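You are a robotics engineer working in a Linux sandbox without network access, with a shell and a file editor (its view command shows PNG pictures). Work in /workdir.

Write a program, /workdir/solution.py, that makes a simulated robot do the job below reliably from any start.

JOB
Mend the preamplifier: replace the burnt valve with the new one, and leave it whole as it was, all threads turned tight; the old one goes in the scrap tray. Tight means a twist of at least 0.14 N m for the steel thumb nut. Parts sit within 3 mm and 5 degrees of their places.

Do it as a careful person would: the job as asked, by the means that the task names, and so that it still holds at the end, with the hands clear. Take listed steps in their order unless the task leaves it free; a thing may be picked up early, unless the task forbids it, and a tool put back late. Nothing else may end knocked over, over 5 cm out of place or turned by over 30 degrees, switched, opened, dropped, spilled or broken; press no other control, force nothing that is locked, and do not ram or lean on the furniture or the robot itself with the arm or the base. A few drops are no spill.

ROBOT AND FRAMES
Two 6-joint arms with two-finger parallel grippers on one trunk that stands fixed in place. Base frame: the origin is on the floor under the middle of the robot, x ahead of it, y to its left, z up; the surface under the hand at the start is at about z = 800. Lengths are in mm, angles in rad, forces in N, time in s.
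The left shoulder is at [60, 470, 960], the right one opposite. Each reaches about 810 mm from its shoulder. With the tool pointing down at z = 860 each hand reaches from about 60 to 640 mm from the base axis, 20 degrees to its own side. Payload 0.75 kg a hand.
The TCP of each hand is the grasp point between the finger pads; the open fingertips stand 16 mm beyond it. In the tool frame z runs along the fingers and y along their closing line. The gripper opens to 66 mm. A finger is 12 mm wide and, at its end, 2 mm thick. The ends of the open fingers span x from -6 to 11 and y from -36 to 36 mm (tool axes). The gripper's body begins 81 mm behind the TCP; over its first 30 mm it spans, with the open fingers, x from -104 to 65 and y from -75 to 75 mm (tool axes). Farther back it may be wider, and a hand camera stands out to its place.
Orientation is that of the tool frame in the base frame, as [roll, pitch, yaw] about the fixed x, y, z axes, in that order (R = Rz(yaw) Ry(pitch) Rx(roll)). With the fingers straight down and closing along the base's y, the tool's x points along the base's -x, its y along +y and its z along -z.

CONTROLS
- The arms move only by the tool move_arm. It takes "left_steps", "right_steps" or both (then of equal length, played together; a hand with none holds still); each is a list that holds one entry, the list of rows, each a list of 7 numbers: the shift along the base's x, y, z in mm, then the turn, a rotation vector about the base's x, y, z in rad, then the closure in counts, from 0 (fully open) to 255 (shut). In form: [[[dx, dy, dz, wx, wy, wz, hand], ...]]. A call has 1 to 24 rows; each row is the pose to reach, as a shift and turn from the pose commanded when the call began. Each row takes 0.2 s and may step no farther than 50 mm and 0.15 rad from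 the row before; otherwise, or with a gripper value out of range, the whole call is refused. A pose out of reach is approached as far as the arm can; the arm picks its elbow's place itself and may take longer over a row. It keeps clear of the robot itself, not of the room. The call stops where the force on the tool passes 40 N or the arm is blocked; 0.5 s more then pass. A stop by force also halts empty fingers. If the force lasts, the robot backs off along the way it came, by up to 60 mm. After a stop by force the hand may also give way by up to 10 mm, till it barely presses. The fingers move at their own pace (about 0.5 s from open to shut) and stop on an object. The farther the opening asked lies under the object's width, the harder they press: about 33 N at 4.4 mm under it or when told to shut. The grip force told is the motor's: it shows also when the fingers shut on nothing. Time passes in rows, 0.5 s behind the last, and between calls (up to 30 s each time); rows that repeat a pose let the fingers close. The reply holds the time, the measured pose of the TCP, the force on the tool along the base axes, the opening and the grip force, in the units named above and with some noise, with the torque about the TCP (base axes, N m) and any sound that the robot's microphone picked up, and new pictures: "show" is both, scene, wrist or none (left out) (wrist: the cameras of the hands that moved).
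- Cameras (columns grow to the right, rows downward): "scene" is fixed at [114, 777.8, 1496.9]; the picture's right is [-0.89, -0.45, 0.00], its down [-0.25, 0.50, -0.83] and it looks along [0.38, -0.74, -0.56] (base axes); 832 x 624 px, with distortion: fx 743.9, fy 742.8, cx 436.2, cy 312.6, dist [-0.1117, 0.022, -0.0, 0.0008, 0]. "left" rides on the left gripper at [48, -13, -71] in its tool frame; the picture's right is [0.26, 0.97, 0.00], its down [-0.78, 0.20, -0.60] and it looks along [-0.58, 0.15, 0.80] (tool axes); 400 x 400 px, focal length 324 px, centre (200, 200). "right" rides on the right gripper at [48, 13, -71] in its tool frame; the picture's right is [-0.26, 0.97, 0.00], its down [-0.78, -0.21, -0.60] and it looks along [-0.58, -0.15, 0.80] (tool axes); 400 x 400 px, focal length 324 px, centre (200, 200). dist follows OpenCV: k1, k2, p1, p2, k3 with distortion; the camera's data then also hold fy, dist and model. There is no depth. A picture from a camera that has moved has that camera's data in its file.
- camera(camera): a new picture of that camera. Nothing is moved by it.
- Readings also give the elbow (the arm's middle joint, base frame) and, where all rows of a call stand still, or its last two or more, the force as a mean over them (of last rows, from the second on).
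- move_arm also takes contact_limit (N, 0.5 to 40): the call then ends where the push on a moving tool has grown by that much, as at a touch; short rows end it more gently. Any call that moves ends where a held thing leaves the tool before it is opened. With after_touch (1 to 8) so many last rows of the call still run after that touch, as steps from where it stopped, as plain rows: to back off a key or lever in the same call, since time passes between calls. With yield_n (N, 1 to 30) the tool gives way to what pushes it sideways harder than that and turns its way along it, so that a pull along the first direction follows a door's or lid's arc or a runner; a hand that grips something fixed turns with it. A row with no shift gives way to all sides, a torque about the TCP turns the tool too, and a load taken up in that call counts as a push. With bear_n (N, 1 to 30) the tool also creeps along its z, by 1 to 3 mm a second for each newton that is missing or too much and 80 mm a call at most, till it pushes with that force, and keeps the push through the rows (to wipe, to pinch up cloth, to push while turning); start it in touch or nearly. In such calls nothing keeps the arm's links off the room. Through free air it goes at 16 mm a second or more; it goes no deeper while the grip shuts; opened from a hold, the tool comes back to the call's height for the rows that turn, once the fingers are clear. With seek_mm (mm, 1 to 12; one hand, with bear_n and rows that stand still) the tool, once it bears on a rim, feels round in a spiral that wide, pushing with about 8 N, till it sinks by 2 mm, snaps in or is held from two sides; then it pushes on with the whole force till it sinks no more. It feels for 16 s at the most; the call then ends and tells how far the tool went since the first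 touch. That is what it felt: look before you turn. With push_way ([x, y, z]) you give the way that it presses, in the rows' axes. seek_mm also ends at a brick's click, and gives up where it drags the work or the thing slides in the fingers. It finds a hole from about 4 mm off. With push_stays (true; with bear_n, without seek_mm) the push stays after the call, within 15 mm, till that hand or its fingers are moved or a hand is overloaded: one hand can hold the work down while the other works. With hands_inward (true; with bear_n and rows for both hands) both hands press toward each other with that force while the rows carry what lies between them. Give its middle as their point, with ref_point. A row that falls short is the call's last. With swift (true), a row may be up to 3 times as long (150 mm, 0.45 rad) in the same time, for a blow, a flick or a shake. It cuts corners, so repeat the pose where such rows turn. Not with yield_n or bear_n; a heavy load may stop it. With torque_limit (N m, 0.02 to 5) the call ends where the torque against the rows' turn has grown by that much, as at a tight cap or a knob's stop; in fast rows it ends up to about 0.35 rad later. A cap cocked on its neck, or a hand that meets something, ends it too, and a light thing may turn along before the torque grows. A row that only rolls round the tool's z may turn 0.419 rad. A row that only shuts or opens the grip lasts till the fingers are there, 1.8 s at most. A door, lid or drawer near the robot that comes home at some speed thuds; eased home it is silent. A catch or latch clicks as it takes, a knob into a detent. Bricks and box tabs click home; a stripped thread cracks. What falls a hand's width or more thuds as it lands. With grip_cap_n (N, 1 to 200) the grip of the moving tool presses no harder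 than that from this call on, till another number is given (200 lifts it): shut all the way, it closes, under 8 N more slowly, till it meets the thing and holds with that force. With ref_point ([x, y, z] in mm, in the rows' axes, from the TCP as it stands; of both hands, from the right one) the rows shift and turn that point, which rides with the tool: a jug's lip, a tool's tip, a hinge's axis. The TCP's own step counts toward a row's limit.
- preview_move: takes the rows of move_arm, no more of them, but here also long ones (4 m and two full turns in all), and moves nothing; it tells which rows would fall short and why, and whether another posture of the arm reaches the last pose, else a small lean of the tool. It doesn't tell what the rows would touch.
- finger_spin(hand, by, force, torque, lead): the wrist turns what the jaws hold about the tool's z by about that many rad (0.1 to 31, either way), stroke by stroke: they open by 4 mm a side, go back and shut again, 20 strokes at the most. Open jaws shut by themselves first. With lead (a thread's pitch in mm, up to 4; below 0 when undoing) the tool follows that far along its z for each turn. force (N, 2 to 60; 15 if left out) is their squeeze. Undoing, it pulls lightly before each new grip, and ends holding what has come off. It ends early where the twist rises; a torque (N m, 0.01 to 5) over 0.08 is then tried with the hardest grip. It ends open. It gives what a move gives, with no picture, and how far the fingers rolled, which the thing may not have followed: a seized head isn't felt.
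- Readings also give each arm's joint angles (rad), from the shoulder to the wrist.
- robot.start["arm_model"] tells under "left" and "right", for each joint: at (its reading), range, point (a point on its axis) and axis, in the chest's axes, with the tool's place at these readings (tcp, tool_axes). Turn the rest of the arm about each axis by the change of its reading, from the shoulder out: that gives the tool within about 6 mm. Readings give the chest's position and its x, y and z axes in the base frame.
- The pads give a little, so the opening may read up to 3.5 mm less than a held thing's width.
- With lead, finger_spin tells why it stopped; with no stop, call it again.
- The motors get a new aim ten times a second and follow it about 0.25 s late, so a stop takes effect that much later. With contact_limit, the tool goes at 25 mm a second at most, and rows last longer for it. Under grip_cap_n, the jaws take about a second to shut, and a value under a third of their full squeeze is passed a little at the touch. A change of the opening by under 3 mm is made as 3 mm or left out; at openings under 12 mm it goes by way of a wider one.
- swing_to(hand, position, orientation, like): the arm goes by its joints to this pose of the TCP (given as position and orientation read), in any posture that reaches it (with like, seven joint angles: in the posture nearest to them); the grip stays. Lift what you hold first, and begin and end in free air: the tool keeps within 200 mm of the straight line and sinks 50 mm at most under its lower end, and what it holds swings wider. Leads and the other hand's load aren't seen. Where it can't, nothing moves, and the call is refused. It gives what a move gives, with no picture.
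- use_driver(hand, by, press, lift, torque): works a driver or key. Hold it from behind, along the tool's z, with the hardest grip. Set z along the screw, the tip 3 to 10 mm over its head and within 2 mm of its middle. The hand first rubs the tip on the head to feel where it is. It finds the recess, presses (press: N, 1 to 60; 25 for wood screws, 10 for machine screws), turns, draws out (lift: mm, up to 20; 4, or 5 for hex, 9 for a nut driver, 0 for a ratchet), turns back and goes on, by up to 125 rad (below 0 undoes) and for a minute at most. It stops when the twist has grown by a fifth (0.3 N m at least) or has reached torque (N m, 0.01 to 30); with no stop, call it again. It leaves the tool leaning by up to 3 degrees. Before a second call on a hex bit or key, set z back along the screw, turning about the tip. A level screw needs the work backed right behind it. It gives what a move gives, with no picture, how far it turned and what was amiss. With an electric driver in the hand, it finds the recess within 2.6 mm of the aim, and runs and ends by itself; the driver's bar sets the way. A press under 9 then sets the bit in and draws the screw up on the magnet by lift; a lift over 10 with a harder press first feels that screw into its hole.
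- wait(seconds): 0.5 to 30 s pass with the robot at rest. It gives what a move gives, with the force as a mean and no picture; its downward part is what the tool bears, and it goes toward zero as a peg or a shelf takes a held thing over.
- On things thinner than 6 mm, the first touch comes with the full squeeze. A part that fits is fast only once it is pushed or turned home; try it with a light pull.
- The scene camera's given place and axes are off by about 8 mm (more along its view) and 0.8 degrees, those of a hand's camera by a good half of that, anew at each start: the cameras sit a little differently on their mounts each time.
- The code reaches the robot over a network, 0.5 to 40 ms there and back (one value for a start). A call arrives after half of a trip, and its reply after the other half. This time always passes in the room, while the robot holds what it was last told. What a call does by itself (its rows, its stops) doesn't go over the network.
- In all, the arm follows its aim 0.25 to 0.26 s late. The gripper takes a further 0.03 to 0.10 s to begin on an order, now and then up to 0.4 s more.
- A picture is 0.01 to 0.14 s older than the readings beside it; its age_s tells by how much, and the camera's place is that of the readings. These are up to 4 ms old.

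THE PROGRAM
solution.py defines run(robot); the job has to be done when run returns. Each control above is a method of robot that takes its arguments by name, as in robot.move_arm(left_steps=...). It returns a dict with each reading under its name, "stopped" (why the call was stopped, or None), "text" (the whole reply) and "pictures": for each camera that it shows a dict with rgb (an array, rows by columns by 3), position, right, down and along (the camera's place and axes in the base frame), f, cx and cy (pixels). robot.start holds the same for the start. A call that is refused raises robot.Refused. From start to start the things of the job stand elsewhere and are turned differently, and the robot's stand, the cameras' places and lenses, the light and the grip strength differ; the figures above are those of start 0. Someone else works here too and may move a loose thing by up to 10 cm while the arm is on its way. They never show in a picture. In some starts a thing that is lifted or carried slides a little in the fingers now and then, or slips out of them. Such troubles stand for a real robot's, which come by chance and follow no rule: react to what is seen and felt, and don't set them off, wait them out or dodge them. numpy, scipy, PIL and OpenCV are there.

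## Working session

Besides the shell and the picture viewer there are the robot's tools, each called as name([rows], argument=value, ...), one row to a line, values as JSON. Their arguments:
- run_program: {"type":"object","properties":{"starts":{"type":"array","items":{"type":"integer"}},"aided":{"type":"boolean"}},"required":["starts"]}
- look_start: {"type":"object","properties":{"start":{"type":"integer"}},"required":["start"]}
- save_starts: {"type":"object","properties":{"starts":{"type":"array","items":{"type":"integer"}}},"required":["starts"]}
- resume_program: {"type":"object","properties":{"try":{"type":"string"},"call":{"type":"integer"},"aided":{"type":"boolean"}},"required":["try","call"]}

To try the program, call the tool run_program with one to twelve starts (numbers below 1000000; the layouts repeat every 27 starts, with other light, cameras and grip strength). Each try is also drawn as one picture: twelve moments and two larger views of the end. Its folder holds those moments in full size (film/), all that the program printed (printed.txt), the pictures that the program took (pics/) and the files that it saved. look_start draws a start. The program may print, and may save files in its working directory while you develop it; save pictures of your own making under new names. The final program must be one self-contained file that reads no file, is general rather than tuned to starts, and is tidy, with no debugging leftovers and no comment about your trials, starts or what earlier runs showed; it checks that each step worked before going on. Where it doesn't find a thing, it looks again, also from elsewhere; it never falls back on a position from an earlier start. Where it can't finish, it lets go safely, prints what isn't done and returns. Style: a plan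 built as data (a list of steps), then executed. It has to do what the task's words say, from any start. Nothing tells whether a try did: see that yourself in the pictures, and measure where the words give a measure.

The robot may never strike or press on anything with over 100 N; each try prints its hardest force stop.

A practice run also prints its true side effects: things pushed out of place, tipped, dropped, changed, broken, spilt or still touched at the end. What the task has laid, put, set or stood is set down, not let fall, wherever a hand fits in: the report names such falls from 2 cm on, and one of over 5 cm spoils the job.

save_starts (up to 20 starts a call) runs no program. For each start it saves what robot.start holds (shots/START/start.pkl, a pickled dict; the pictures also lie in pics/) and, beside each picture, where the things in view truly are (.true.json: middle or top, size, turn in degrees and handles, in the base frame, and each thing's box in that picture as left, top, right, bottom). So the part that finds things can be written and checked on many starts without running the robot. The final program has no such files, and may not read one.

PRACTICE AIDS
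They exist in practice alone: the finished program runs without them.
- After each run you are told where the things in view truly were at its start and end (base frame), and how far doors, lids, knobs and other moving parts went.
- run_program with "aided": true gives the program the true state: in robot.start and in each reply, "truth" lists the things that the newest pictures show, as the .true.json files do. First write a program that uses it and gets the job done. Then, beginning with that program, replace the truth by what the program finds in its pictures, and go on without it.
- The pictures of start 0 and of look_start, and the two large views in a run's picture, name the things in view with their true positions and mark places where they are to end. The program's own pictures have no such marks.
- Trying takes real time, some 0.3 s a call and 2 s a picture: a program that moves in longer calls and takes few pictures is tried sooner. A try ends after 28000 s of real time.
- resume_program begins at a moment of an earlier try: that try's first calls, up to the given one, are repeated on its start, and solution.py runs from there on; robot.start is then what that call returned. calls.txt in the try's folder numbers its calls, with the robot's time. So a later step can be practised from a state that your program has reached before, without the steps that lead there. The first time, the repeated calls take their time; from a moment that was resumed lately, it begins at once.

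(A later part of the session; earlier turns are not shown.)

run_program(starts=[56,58,59,62,64,65,69,71,72,75,76,79], aided=true)

```text
start 56: the program ran to its end; ended at 328 s after 173 calls; force stops 0; side effects: none; picture: runs/059_start56/film.png
truly, at the start (base frame, mm): valve guard middle [440.0, 165.0, 933.0], turned -90.0 degrees; tall valve middle [440.0, 215.0, 898.0], turned -90.0 degrees; tall valve middle [440.0, 115.0, 898.0], turned -90.0 degrees; new valve middle [360.0, -45.0, 846.0], turned 90.0 degrees; screening can middle [440.0, 165.0, 891.0], turned -90.0 degrees; steel thumb nut middle [440.0, 255.0, 949.0], turned -90.0 degrees; steel thumb nut middle [440.0, 75.0, 949.0], turned -90.0 degrees; scrap tray top [469.0, -42.0, 819.0], turned -40.0 degrees; preamplifier chassis middle [464.0, 165.0, 884.0], turned -90.0 degrees; repair board middle [430.0, 195.0, 813.0], turned -90.0 degrees; map sheet middle [400.0, -530.0, 800.0], its own corners [[505.0, -381.0, 800.0], [295.0, -381.0, 800.0], [295.0, -678.0, 800.0], [505.0, -678.0, 800.0]], 100% lying open; preamplifier leaflet middle [695.0, 313.0, 933.0], turned -90.0 degrees; scrap tray middle [469.0, -42.0, 828.0], turned -40.0 degrees
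truly, at the end (base frame, mm): valve guard middle [443.0, 167.0, 933.0], turned -92.0 degrees; tall valve middle [445.0, 217.0, 898.0], turned -92.0 degrees; tall valve middle [442.0, 117.0, 898.0], turned -92.0 degrees; new valve middle [360.0, -45.0, 846.0], turned 90.0 degrees; screening can middle [443.0, 167.0, 891.0], turned -92.0 degrees; steel thumb nut middle [477.0, 237.0, 871.0], turned 98.0 degrees; steel thumb nut middle [441.0, 77.0, 949.0], turned -92.0 degrees; burnt valve middle [443.0, 167.0, 889.0], turned -92.0 degrees; scrap tray top [469.0, -42.0, 819.0], turned -40.0 degrees; map sheet middle [400.0, -530.0, 800.0], its own corners [[505.0, -381.0, 800.0], [295.0, -381.0, 800.0], [295.0, -678.0, 800.0], [505.0, -678.0, 800.0]], 100% lying open; repair board middle [430.0, 195.0, 813.0], turned -90.0 degrees; preamplifier chassis middle [468.0, 167.0, 884.0], turned -92.0 degrees
truly, parts that move: label printer print key slides from 0 (shut) to 3 (open) mm: -0 at the start, -0 to -0 on the way, -0 at the end
take_off left nut: stopped in row 3 (left hand): the held thing left the tool; the commanded pose is now the measured one
take_off left nut: no hand can get at the left nut
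take_off left nut: no hand can get at the left nut
take_off left nut: no hand can get at the left nut
NOT DONE ('take_off', 'left nut')
calls 173 time 328.5 real 399

start 58: the program ran to its end; ended at 1028 s after 692 calls; force stops 0; side effects: none; picture: runs/059_start58/film.png
truly, at the start (base frame, mm): valve guard middle [440.0, 165.0, 933.0], turned -90.0 degrees; tall valve middle [440.0, 215.0, 898.0], turned -90.0 degrees; tall valve middle [440.0, 115.0, 898.0], turned -90.0 degrees; new valve middle [360.0, -45.0, 846.0], turned 90.0 degrees; screening can middle [440.0, 165.0, 891.0], turned -90.0 degrees; steel thumb nut middle [440.0, 255.0, 949.0], turned -90.0 degrees; steel thumb nut middle [440.0, 75.0, 949.0], turned -90.0 degrees; scrap tray top [461.0, -28.0, 819.0], turned 97.0 degrees; scrap tray middle [461.0, -28.0, 828.0], turned 97.0 degrees; preamplifier chassis middle [464.0, 165.0, 884.0], turned -90.0 degrees; repair board middle [430.0, 195.0, 813.0], turned -90.0 degrees
truly, at the end (base frame, mm): valve guard middle [438.0, 168.0, 933.0], turned -90.0 degrees; tall valve middle [439.0, 217.0, 898.0], turned -91.0 degrees; tall valve middle [437.0, 117.0, 898.0], turned -91.0 degrees; new valve middle [438.0, 167.0, 889.0], turned 74.0 degrees; screening can middle [438.0, 167.0, 891.0], turned -92.0 degrees; steel thumb nut middle [439.0, 257.0, 949.0], turned -18.0 degrees; steel thumb nut middle [436.0, 77.0, 949.0], turned -33.0 degrees; burnt valve middle [457.0, -34.0, 829.0], turned -101.0 degrees; scrap tray top [461.0, -28.0, 819.0], turned 97.0 degrees; map sheet middle [400.0, -530.0, 800.0], its own corners [[505.0, -381.0, 800.0], [295.0, -381.0, 800.0], [295.0, -678.0, 800.0], [505.0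, -678.0, 800.0]], 100% lying open; repair board middle [430.0, 195.0, 813.0], turned -90.0 degrees; preamplifier chassis middle [462.0, 166.0, 884.0], turned -91.0 degrees
DONE
calls 692 time 1028.0 real 1570

start 59: the program ran to its end; ended at 1198 s after 836 calls; force stops 0; side effects: none; picture: runs/059_start59/film.png
truly, at the start (base frame, mm): valve guard middle [390.0, 115.0, 933.0], turned -90.0 degrees; tall valve middle [390.0, 165.0, 898.0], turned -90.0 degrees; tall valve middle [390.0, 65.0, 898.0], turned -90.0 degrees; new valve middle [310.0, -95.0, 846.0], turned 90.0 degrees; screening can middle [390.0, 115.0, 891.0], turned -90.0 degrees; steel thumb nut middle [390.0, 205.0, 949.0], turned -90.0 degrees; steel thumb nut middle [390.0, 25.0, 949.0], turned -90.0 degrees; burnt valve middle [390.0, 115.0, 889.0], turned -90.0 degrees; scrap tray top [410.0, -80.0, 819.0], turned 77.0 degrees; preamplifier chassis middle [414.0, 115.0, 884.0], turned -90.0 degrees; repair board middle [380.0, 145.0, 813.0], turned -90.0 degrees; scrap tray middle [410.0, -80.0, 828.0], turned 77.0 degrees; preamplifier leaflet middle [646.0, 247.0, 933.0], turned -92.0 degrees
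truly, at the end (base frame, mm): valve guard middle [383.0, 120.0, 933.0], turned -91.0 degrees; tall valve middle [385.0, 169.0, 898.0], turned -92.0 degrees; tall valve middle [382.0, 69.0, 898.0], turned -92.0 degrees; new valve middle [384.0, 119.0, 889.0], turned 59.0 degrees; screening can middle [384.0, 119.0, 891.0], turned -92.0 degrees; steel thumb nut middle [386.0, 209.0, 949.0], turned -36.0 degrees; steel thumb nut middle [381.0, 29.0, 949.0], turned -33.0 degrees; burnt valve middle [404.0, -78.0, 829.0], turned 57.0 degrees; scrap tray top [410.0, -80.0, 819.0], turned 77.0 degrees; map sheet middle [350.0, -580.0, 800.0], its own corners [[455.0, -431.0, 800.0], [245.0, -431.0, 800.0], [245.0, -728.0, 800.0], [455.0, -728.0, 800.0]], 100% lying open; box tag middle [600.0, -460.0, 800.0], turned -86.0 degrees; repair board middle [380.0, 145.0, 813.0], turned -90.0 degrees; box tag middle [600.0, -535.0, 800.0], turned -95.0 degrees
put_on right nut: the amplifier is not where it was
DONE
calls 836 time 1198.3 real 1968

start 62: the program ran to its end; ended at 976 s after 636 calls; force stops 0; side effects: none; picture: runs/059_start62/film.png
truly, at the start (base frame, mm): valve guard middle [390.0, 215.0, 933.0], turned -90.0 degrees; tall valve middle [390.0, 265.0, 898.0], turned -90.0 degrees; tall valve middle [390.0, 165.0, 898.0], turned -90.0 degrees; new valve middle [310.0, 5.0, 846.0], turned 90.0 degrees; screening can middle [390.0, 215.0, 891.0], turned -90.0 degrees; steel thumb nut middle [390.0, 305.0, 949.0], turned -90.0 degrees; steel thumb nut middle [390.0, 125.0, 949.0], turned -90.0 degrees; scrap tray top [440.0, -5.0, 819.0], turned 90.0 degrees; preamplifier chassis middle [414.0, 215.0, 884.0], turned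 -90.0 degrees; map sheet middle [350.0, -480.0, 800.0], its own corners [[455.0, -331.0, 800.0], [245.0, -331.0, 800.0], [245.0, -628.0, 800.0], [455.0, -628.0, 800.0]], 100% lying open; repair board middle [380.0, 245.0, 813.0], turned -90.0 degrees; preamplifier leaflet middle [648.0, 356.0, 933.0], turned -95.0 degrees; magnifying glass middle [585.0, -565.0, 809.0], turned 177.0 degrees
truly, at the end (base frame, mm): valve guard middle [389.0, 214.0, 933.0], turned -89.0 degrees; tall valve middle [389.0, 264.0, 898.0], turned -89.0 degrees; tall valve middle [390.0, 164.0, 898.0], turned -89.0 degrees; new valve middle [390.0, 214.0, 889.0], turned 91.0 degrees; screening can middle [390.0, 214.0, 891.0], turned -91.0 degrees; steel thumb nut middle [389.0, 304.0, 949.0], turned -15.0 degrees; steel thumb nut middle [391.0, 124.0, 949.0], turned -57.0 degrees; burnt valve middle [441.0, -15.0, 829.0], turned 30.0 degrees; scrap tray top [440.0, -5.0, 819.0], turned 90.0 degrees; map sheet middle [350.0, -480.0, 800.0], its own corners [[455.0, -331.0, 800.0], [245.0, -331.0, 800.0], [245.0, -628.0, 800.0], [455.0, -628.0, 800.0]], 100% lying open; preamplifier chassis middle [414.0, 214.0, 884.0], turned -89.0 degrees; repair board middle [380.0, 245.0, 813.0], turned -90.0 degrees; preamplifier leaflet middle [648.0, 356.0, 933.0], turned -95.0 degrees; magnifying glass middle [585.0, -565.0, 809.0], turned 177.0 degrees; box tag middle [600.0, -435.0, 800.0], turned -95.0 degrees
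put_on right nut: the right nut is not where it was
DONE
calls 636 time 975.9 real 1458

start 64: the program ran to its end; ended at 1241 s after 843 calls; force stops 0; side effects: none; picture: runs/059_start64/film.png
truly, at the start (base frame, mm): valve guard middle [390.0, 115.0, 933.0], turned -90.0 degrees; tall valve middle [390.0, 165.0, 898.0], turned -90.0 degrees; tall valve middle [390.0, 65.0, 898.0], turned -90.0 degrees; new valve middle [310.0, -95.0, 846.0], turned 90.0 degrees; screening can middle [390.0, 115.0, 891.0], turned -90.0 degrees; steel thumb nut middle [390.0, 205.0, 949.0], turned -90.0 degrees; steel thumb nut middle [390.0, 25.0, 949.0], turned -90.0 degrees; burnt valve middle [390.0, 115.0, 889.0], turned -90.0 degrees; scrap tray top [440.0, -105.0, 819.0], turned 90.0 degrees; preamplifier chassis middle [414.0, 115.0, 884.0], turned -90.0 degrees; repair board middle [380.0, 145.0, 813.0], turned -90.0 degrees; scrap tray middle [440.0, -105.0, 828.0], turned 90.0 degrees; preamplifier leaflet middle [643.0, 260.0, 933.0], turned -89.0 degrees
truly, at the end (base frame, mm): valve guard middle [370.0, 121.0, 933.0], turned -81.0 degrees; tall valve middle [362.0, 170.0, 898.0], turned -81.0 degrees; tall valve middle [377.0, 71.0, 898.0], turned -81.0 degrees; new valve middle [370.0, 120.0, 889.0], turned 68.0 degrees; screening can middle [370.0, 120.0, 891.0], turned -82.0 degrees; steel thumb nut middle [356.0, 209.0, 949.0], turned -18.0 degrees; steel thumb nut middle [383.0, 31.0, 949.0], turned -178.0 degrees; burnt valve middle [441.0, -111.0, 829.0], turned -121.0 degrees; map sheet middle [350.0, -580.0, 800.0], its own corners [[455.0, -431.0, 800.0], [245.0, -431.0, 800.0], [245.0, -728.0, 800.0], [455.0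, -728.0, 800.0]], 100% lying open; preamplifier chassis middle [394.0, 124.0, 884.0], turned -81.0 degrees; box tag middle [600.0, -460.0, 800.0], turned -86.0 degrees; repair board middle [380.0, 145.0, 813.0], turned -90.0 degrees
put_on guard: the guard catches on the way down
put_on right nut: stopped in row 10 (left hand): the arm was blocked; the commanded pose is now the measured one
DONE
calls 843 time 1240.7 real 2033

start 65: the program ran to its end; ended at 987 s after 661 calls; force stops 0; side effects: none; picture: runs/059_start65/film.png
truly, at the start (base frame, mm): valve guard middle [440.0, 115.0, 933.0], turned -90.0 degrees; tall valve middle [440.0, 165.0, 898.0], turned -90.0 degrees; tall valve middle [440.0, 65.0, 898.0], turned -90.0 degrees; new valve middle [360.0, -95.0, 846.0], turned 90.0 degrees; screening can middle [440.0, 115.0, 891.0], turned -90.0 degrees; steel thumb nut middle [440.0, 205.0, 949.0], turned -90.0 degrees; steel thumb nut middle [440.0, 25.0, 949.0], turned -90.0 degrees; scrap tray top [450.0, -100.0, 819.0], turned -20.0 degrees; scrap tray middle [450.0, -100.0, 828.0], turned -20.0 degrees; preamplifier chassis middle [464.0, 115.0, 884.0], turned -90.0 degrees; repair board middle [430.0, 145.0, 813.0], turned -90.0 degrees
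truly, at the end (base frame, mm): valve guard middle [431.0, 118.0, 933.0], turned -90.0 degrees; tall valve middle [431.0, 168.0, 898.0], turned -90.0 degrees; tall valve middle [432.0, 68.0, 898.0], turned -90.0 degrees; new valve middle [432.0, 118.0, 889.0], turned 151.0 degrees; screening can middle [431.0, 118.0, 891.0], turned -91.0 degrees; steel thumb nut middle [431.0, 208.0, 949.0], turned -23.0 degrees; steel thumb nut middle [432.0, 28.0, 949.0], turned -55.0 degrees; map sheet middle [400.0, -580.0, 800.0], its own corners [[505.0, -431.0, 800.0], [295.0, -431.0, 800.0], [295.0, -728.0, 800.0], [505.0, -728.0, 800.0]], 100% lying open
DONE
calls 661 time 986.8 real 1442

start 69: the program ran to its end; ended at 1248 s after 874 calls; force stops 0; side effects: none; picture: runs/059_start69/film.png
truly, at the start (base frame, mm): valve guard middle [390.0, 65.0, 933.0], turned -90.0 degrees; tall valve middle [390.0, 115.0, 898.0], turned -90.0 degrees; tall valve middle [390.0, 15.0, 898.0], turned -90.0 degrees; new valve middle [310.0, -145.0, 846.0], turned 90.0 degrees; screening can middle [390.0, 65.0, 891.0], turned -90.0 degrees; steel thumb nut middle [390.0, 155.0, 949.0], turned -90.0 degrees; steel thumb nut middle [390.0, -25.0, 949.0], turned -90.0 degrees; scrap tray top [440.0, -155.0, 819.0], turned 90.0 degrees; preamplifier chassis middle [414.0, 65.0, 884.0], turned -90.0 degrees; scrap tray middle [440.0, -155.0, 828.0], turned 90.0 degrees; repair board middle [380.0, 95.0, 813.0], turned -90.0 degrees
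truly, at the end (base frame, mm): valve guard middle [390.0, 67.0, 933.0], turned -87.0 degrees; tall valve middle [388.0, 116.0, 898.0], turned -88.0 degrees; tall valve middle [392.0, 16.0, 897.0], turned -88.0 degrees; new valve middle [390.0, 66.0, 889.0], turned 90.0 degrees; screening can middle [390.0, 66.0, 891.0], turned -91.0 degrees; steel thumb nut middle [387.0, 156.0, 949.0], turned 147.0 degrees; steel thumb nut middle [394.0, -23.0, 949.0], turned -55.0 degrees; burnt valve middle [442.0, -161.0, 829.0], turned -122.0 degrees; map sheet middle [350.0, -630.0, 800.0], its own corners [[455.0, -481.0, 800.0], [245.0, -481.0, 800.0], [245.0, -778.0, 800.0], [455.0, -778.0, 800.0]], 100% lying open; loan card middle [580.0, 500.0, 801.0], turned -180.0 degrees; scrap tray middle [440.0, -155.0, 828.0], turned 90.0 degrees
put_on guard: the guard catches on the way down
put_on right nut: the fingers do not get round the right nut
put_on right nut: the fingers do not get round the right nut
DONE
calls 874 time 1247.6 real 1988

start 71: the program ran to its end; ended at 1134 s after 741 calls; force stops 0; side effects: none; picture: runs/059_start71/film.png
truly, at the start (base frame, mm): valve guard middle [490.0, 165.0, 933.0], turned -90.0 degrees; tall valve middle [490.0, 215.0, 898.0], turned -90.0 degrees; tall valve middle [490.0, 115.0, 898.0], turned -90.0 degrees; new valve middle [410.0, -45.0, 846.0], turned 90.0 degrees; screening can middle [490.0, 165.0, 891.0], turned -90.0 degrees; steel thumb nut middle [490.0, 255.0, 949.0], turned -90.0 degrees; steel thumb nut middle [490.0, 75.0, 949.0], turned -90.0 degrees; scrap tray top [514.0, -39.0, 819.0], turned -77.0 degrees; preamplifier chassis middle [514.0, 165.0, 884.0], turned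 -90.0 degrees; scrap tray middle [514.0, -39.0, 828.0], turned -77.0 degrees; repair board middle [480.0, 195.0, 813.0], turned -90.0 degrees
truly, at the end (base frame, mm): valve guard middle [483.0, 168.0, 933.0], turned -91.0 degrees; tall valve middle [484.0, 217.0, 898.0], turned -91.0 degrees; tall valve middle [483.0, 117.0, 898.0], turned -91.0 degrees; new valve middle [483.0, 167.0, 888.0], turned 59.0 degrees; screening can middle [483.0, 167.0, 891.0], turned -91.0 degrees; steel thumb nut middle [485.0, 257.0, 949.0], turned -26.0 degrees; steel thumb nut middle [482.0, 77.0, 949.0], turned 110.0 degrees; burnt valve middle [507.0, -29.0, 829.0], turned 15.0 degrees; map sheet middle [450.0, -530.0, 800.0], its own corners [[555.0, -381.0, 800.0], [345.0, -381.0, 800.0], [345.0, -678.0, 800.0], [555.0, -678.0, 800.0]], 100% lying open; repair board middle [480.0, 195.0, 813.0], turned -90.0 degrees
put_on guard: stopped in row 5 (left hand): the held thing left the tool; the commanded pose is now the measured one
DONE
calls 741 time 1133.7 real 1676

start 72: the program ran to its end; ended at 1110 s after 773 calls; force stops 0; side effects: none; picture: runs/059_start72/film.png
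truly, at the start (base frame, mm): valve guard middle [390.0, 15.0, 933.0], turned -90.0 degrees; tall valve middle [390.0, 65.0, 898.0], turned -90.0 degrees; tall valve middle [390.0, -35.0, 898.0], turned -90.0 degrees; new valve middle [310.0, -195.0, 846.0], turned 90.0 degrees; screening can middle [390.0, 15.0, 891.0], turned -90.0 degrees; steel thumb nut middle [390.0, 105.0, 949.0], turned -90.0 degrees; steel thumb nut middle [390.0, -75.0, 949.0], turned -90.0 degrees; burnt valve middle [390.0, 15.0, 889.0], turned -90.0 degrees; scrap tray top [413.0, -198.0, 819.0], turned 71.0 degrees; preamplifier chassis middle [414.0, 15.0, 884.0], turned -90.0 degrees; repair board middle [380.0, 45.0, 813.0], turned -90.0 degrees; scrap tray middle [413.0, -198.0, 828.0], turned 71.0 degrees; preamplifier leaflet middle [644.0, 171.0, 933.0], turned -89.0 degrees
truly, at the end (base frame, mm): valve guard middle [388.0, 13.0, 933.0], turned -92.0 degrees; tall valve middle [390.0, 63.0, 898.0], turned -92.0 degrees; tall valve middle [387.0, -37.0, 898.0], turned -92.0 degrees; new valve middle [389.0, 13.0, 889.0], turned 103.0 degrees; screening can middle [389.0, 13.0, 891.0], turned -93.0 degrees; steel thumb nut middle [392.0, 103.0, 949.0], turned -179.0 degrees; burnt valve middle [418.0, -195.0, 829.0], turned 106.0 degrees; scrap tray top [413.0, -198.0, 819.0], turned 71.0 degrees; scrap tray middle [413.0, -198.0, 828.0], turned 71.0 degrees; map sheet middle [350.0, -680.0, 800.0], its own corners [[455.0, -531.0, 800.0], [245.0, -531.0, 800.0], [245.0, -828.0, 800.0], [455.0, -828.0, 800.0]], 100% lying open; loan card middle [580.0, 450.0, 801.0], turned -180.0 degrees; booklet middle [600.0, -410.0, 803.0], turned -97.0 degrees; booklet middle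 [600.0, -410.0, 801.0], turned -86.0 degrees
put_on right nut: the right nut is not where it was
DONE
calls 773 time 1110.2 real 1718

start 75: the program ran to its end; ended at 1043 s after 729 calls; force stops 0; side effects: none; picture: runs/059_start75/film.png
truly, at the start (base frame, mm): valve guard middle [490.0, 165.0, 933.0], turned -90.0 degrees; tall valve middle [490.0, 215.0, 898.0], turned -90.0 degrees; tall valve middle [490.0, 115.0, 898.0], turned -90.0 degrees; new valve middle [410.0, -45.0, 846.0], turned 90.0 degrees; screening can middle [490.0, 165.0, 891.0], turned -90.0 degrees; steel thumb nut middle [490.0, 255.0, 949.0], turned -90.0 degrees; steel thumb nut middle [490.0, 75.0, 949.0], turned -90.0 degrees; scrap tray top [496.0, -86.0, 819.0], turned -97.0 degrees; preamplifier chassis middle [514.0, 165.0, 884.0], turned -90.0 degrees; repair board middle [480.0, 195.0, 813.0], turned -90.0 degrees; scrap tray middle [496.0, -86.0, 828.0], turned -97.0 degrees
truly, at the end (base frame, mm): valve guard middle [481.0, 166.0, 933.0], turned -89.0 degrees; tall valve middle [481.0, 215.0, 898.0], turned -89.0 degrees; tall valve middle [483.0, 115.0, 898.0], turned -89.0 degrees; new valve middle [482.0, 165.0, 889.0], turned 61.0 degrees; screening can middle [482.0, 165.0, 891.0], turned -93.0 degrees; steel thumb nut middle [480.0, 255.0, 949.0], turned -13.0 degrees; steel thumb nut middle [483.0, 75.0, 949.0], turned -53.0 degrees; map sheet middle [450.0, -530.0, 800.0], its own corners [[555.0, -381.0, 800.0], [345.0, -381.0, 800.0], [345.0, -678.0, 800.0], [555.0, -678.0, 800.0]], 100% lying open; repair board middle [480.0, 195.0, 813.0], turned -90.0 degrees; preamplifier chassis middle [506.0, 166.0, 884.0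], turned -89.0 degrees
DONE
calls 729 time 1043.2 real 1610

start 76: the program ran to its end; ended at 1078 s after 716 calls; force stops 0; side effects: none; picture: runs/059_start76/film.png
truly, at the start (base frame, mm): valve guard middle [390.0, 165.0, 933.0], turned -90.0 degrees; tall valve middle [390.0, 215.0, 898.0], turned -90.0 degrees; tall valve middle [390.0, 115.0, 898.0], turned -90.0 degrees; new valve middle [310.0, -45.0, 846.0], turned 90.0 degrees; screening can middle [390.0, 165.0, 891.0], turned -90.0 degrees; steel thumb nut middle [390.0, 255.0, 949.0], turned -90.0 degrees; steel thumb nut middle [390.0, 75.0, 949.0], turned -90.0 degrees; burnt valve middle [390.0, 165.0, 889.0], turned -90.0 degrees; scrap tray top [415.0, -46.0, 819.0], turned -15.0 degrees; preamplifier chassis middle [414.0, 165.0, 884.0], turned -90.0 degrees; repair board middle [380.0, 195.0, 813.0], turned -90.0 degrees; scrap tray middle [415.0, -46.0, 828.0], turned -15.0 degrees; preamplifier leaflet middle [640.0, 319.0, 933.0], turned -90.0 degrees
truly, at the end (base frame, mm): valve guard middle [386.0, 167.0, 933.0], turned -91.0 degrees; tall valve middle [388.0, 216.0, 898.0], turned -91.0 degrees; tall valve middle [386.0, 116.0, 898.0], turned -91.0 degrees; new valve middle [387.0, 166.0, 889.0], turned 89.0 degrees; screening can middle [387.0, 166.0, 891.0], turned -92.0 degrees; steel thumb nut middle [389.0, 256.0, 949.0], turned 48.0 degrees; steel thumb nut middle [385.0, 76.0, 949.0], turned -178.0 degrees; map sheet middle [350.0, -530.0, 800.0], its own corners [[455.0, -381.0, 800.0], [245.0, -381.0, 800.0], [245.0, -678.0, 800.0], [455.0, -678.0, 800.0]], 100% lying open; preamplifier chassis middle [412.0, 166.0, 884.0],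 turned -91.0 degrees; repair board middle [380.0, 195.0, 813.0], turned -90.0 degrees; preamplifier leaflet middle [640.0, 319.0, 933.0], turned -90.0 degrees; box tag middle [600.0, -410.0, 800.0], turned -86.0 degrees; box tag middle [600.0, -485.0, 800.0], turned -95.0 degrees; magnifying glass middle [585.0, -615.0, 809.0], turned 177.0 degrees
put_on left nut: the left nut is not where it was
DONE
calls 716 time 1077.5 real 1675

start 79: the program ran to its end; ended at 1085 s after 719 calls; force stops 0; side effects: none; picture: runs/059_start79/film.png
truly, at the start (base frame, mm): valve guard middle [390.0, 65.0, 933.0], turned -90.0 degrees; tall valve middle [390.0, 115.0, 898.0], turned -90.0 degrees; tall valve middle [390.0, 15.0, 898.0], turned -90.0 degrees; new valve middle [310.0, -145.0, 846.0], turned 90.0 degrees; screening can middle [390.0, 65.0, 891.0], turned -90.0 degrees; steel thumb nut middle [390.0, 155.0, 949.0], turned -90.0 degrees; steel thumb nut middle [390.0, -25.0, 949.0], turned -90.0 degrees; scrap tray top [411.0, -117.0, 819.0], turned -180.0 degrees; preamplifier chassis middle [414.0, 65.0, 884.0], turned -90.0 degrees; scrap tray middle [411.0, -117.0, 828.0], turned -180.0 degrees; repair board middle [380.0, 95.0, 813.0], turned -90.0 degrees; preamplifier leaflet middle [645.0, 225.0, 933.0], turned -89.0 degrees
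truly, at the end (base frame, mm): valve guard middle [388.0, 66.0, 933.0], turned -90.0 degrees; tall valve middle [389.0, 115.0, 898.0], turned -90.0 degrees; tall valve middle [389.0, 15.0, 898.0], turned -90.0 degrees; new valve middle [389.0, 65.0, 889.0], turned 89.0 degrees; screening can middle [389.0, 65.0, 891.0], turned -91.0 degrees; steel thumb nut middle [389.0, 155.0, 949.0], turned 150.0 degrees; steel thumb nut middle [389.0, -25.0, 949.0], turned -35.0 degrees; burnt valve middle [415.0, -119.0, 829.0], turned 77.0 degrees; scrap tray top [411.0, -117.0, 819.0], turned -180.0 degrees; map sheet middle [350.0, -630.0, 800.0], its own corners [[455.0, -481.0, 800.0], [245.0, -481.0, 800.0], [245.0, -778.0, 800.0], [455.0, -778.0, 800.0]], 100% lying open; loan card middle [580.0, 500.0, 801.0], turned -180.0 degrees; box tag middle [600.0, -510.0, 800.0], turned -86.0 degrees; booklet middle [600.0, -360.0, 803.0], turned -97.0 degrees
put_on guard: the guard catches on the way down
DONE
calls 719 time 1085.0 real 1621
```

```bash
cd /workdir; wc -l src/*.py; python3 rep.py 059 | head -250
```

```text
  101 src/10_geometry.py
  306 src/20_shapes.py
  347 src/30_vision.py
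  377 src/40_arm.py
  760 src/50_job.py
 1891 total
059_start56
  calls [29, 140]
  touch [] pull [] low 0.68 rise [] cov []
  drift []
      99   169 MISHAP stopped in row 3 (left hand): the held thing left the tool; the commanded pose is now the measured one
     158   304 MISHAP no hand can get at the left nut
     164   315 MISHAP no hand can get at the left nut
     169   320 MISHAP no hand can get at the left nut
059_start58
  calls [29, 79, 83, 20, 21, 58, 51, 45, 34, 98, 165, 6]
  touch [0, 2, 1, 2, 2, 2, 0] pull [0, 12.0, 18.0, 20.0, 22.0] low 0.48 rise ['0.0', '-0.5'] cov ['0.134', '0.15']
  drift [(1, 0), (3, -2), (1, 2), (1, 0), (0, 0), (0, -1), (-1, 1), (2, -1), (-1, 2), (-4, 2), (2, 0)]
059_start59
  calls [29, 79, 85, 20, 27, 50, 45, 96, 26, 162, 208, 6]
  touch [0, 2, 7, 1, 2, 2, 0] pull [0, 10.0, 16.0, 18.0, 22.0] low 0.41 rise ['0.0', '0.0'] cov ['0.123', '0.127']
  drift [(-1, 1), (-4, -1), (-1, -1), (-1, -1), (-1, 0), (0, -1), (0, 0), (-1, 1), (0, 2), (-3, 0), (1, 0)]
     658   926 MISHAP the amplifier is not where it was
059_start62
  calls [29, 76, 80, 20, 20, 56, 40, 58, 38, 102, 110, 6]
  touch [0, 2, 5, 3, 2, 2, 0] pull [0, 8.0, 20.0, 18.0, 18.0] low 0.52 rise ['0.0', '1.0'] cov ['0.111', '0.108']
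  drift [(1, 2), (3, -5), (-3, -3), (1, 0), (-1, 0), (0, 0), (0, 0), (0, 0), (-2, 2), (0, 0), (1, 0)]
     522   778 MISHAP the right nut is not where it was
059_start64
  calls [29, 70, 84, 23, 28, 56, 133, 53, 49, 109, 200, 6]
  touch [0, 16, 2, 2, 2, 2, 0] pull [0, 14.0, 18.0, 20.0, 22.0] low 0.49 rise ['0.5', '0.5'] cov ['0.123', '0.124']
  drift [(-2, 7), (-3, 0), (1, -1), (1, 0), (0, -1), (-1, -1), (0, 1), (0, 2), (2, 0), (-17, 4), (1, 0)]
     509   729 MISHAP the guard catches on the way down
     712  1037 MISHAP stopped in row 10 (left hand): the arm was blocked; the commanded pose is now the measured one
059_start65
  calls [29, 71, 97, 21, 23, 53, 43, 29, 25, 108, 155, 6]
  touch [0, 2, 1, 1, 2, 3, 0] pull [0, 8.0, 18.0, 16.0, 18.0] low 0.55 rise ['-1.0', '0.0'] cov ['0.106', '0.105']
  drift [(-2, 6), (-3, -2), (4, 2), (0, 1), (0, 0), (2, 0), (-1, -1), (0, 0), (-2, 2), (-1, 0), (1, 0)]
059_start69
  calls [28, 87, 92, 23, 24, 53, 41, 52, 49, 175, 239, 8]
  touch [0, 2, 2, 2, 2, 2, 0] pull [0, 14.0, 16.0, 16.0, 22.0] low 0.51 rise ['0.0', '-1.0'] cov ['0.112', '0.125']
  drift [(-1, 8), (0, 0), (1, -1), (1, 0), (0, -1), (0, 0), (0, 0), (0, 2), (-1, 0), (2, -2), (2, 2)]
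     430   635 MISHAP the guard catches on the way down
     721  1029 MISHAP the fingers do not get round the right nut
     826  1176 MISHAP the fingers do not get round the right nut
059_start71
  calls [29, 78, 112, 22, 28, 57, 48, 42, 60, 120, 138, 6]
  touch [0, 3, 2, 1, 2, 2, 0] pull [0, 10.0, 14.0, 16.0, 14.0] low 0.6 rise ['0.5', '0.0'] cov ['0.133', '0.132']
  drift [(-2, 7), (-4, -1), (4, 0), (0, -1), (-1, 0), (0, -1), (0, 0), (1, 1), (0, 1), (-2, 0), (1, 0)]
     428   641 MISHAP stopped in row 5 (left hand): the held thing left the tool; the commanded pose is now the measured one
059_start72
  calls [29, 68, 81, 25, 20, 58, 42, 41, 28, 112, 261, 7]
  touch [0, 2, 1, 1, 2, 2, 0] pull [0, 8.0, 12.0, 16.0, 18.0] low 0.59 rise ['0.5', '0.0'] cov ['0.125', '0.134']
  drift [(4, 3), (0, 0), (-1, 1), (-1, 0), (0, 0), (0, 0), (-1, -1), (0, -2), (-1, 3), (0, 2), (-2, -7)]
     510   776 MISHAP the right nut is not where it was
059_start75
  calls [29, 69, 98, 23, 25, 53, 45, 44, 35, 153, 146, 6]
  touch [0, 3, 1, 2, 2, 2, 0] pull [0, 12.0, 18.0, 16.0, 22.0] low 0.53 rise ['-0.5', '1.0'] cov ['0.099', '0.101']
  drift [(-3, 7), (-4, -2), (1, -1), (2, -1), (-1, 0), (-1, -1), (1, 1), (0, 0), (-2, 2), (-1, -1), (2, 0)]
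059_start76
  calls [29, 75, 71, 23, 21, 59, 46, 54, 53, 144, 132, 6]
  touch [0, 3, 2, 5, 2, 2, 0] pull [0, 8.0, 20.0, 18.0, 22.0] low 0.44 rise ['0.0', '0.5'] cov ['0.205', '0.276']
  drift [(0, 2), (1, -4), (1, 0), (2, 1), (0, 0), (0, 0), (0, 0), (0, 0), (1, 2), (-4, 1), (1, 1)]
     436   654 MISHAP the left nut is not where it was
059_start79
  calls [28, 83, 84, 31, 22, 60, 37, 40, 86, 111, 128, 8]
  touch [0, 2, 2, 7, 2, 3, 0] pull [0, 8.0, 18.0, 14.0, 9.0] low 0.6 rise ['-0.5', '0.0'] cov ['0.113', '0.111']
  drift [(-1, 2), (0, 0), (-4, -3), (2, 1), (1, -1), (0, 0), (0, 0), (0, 0), (-2, 3), (0, 0), (1, -1)]
     449   668 MISHAP the guard catches on the way down
```

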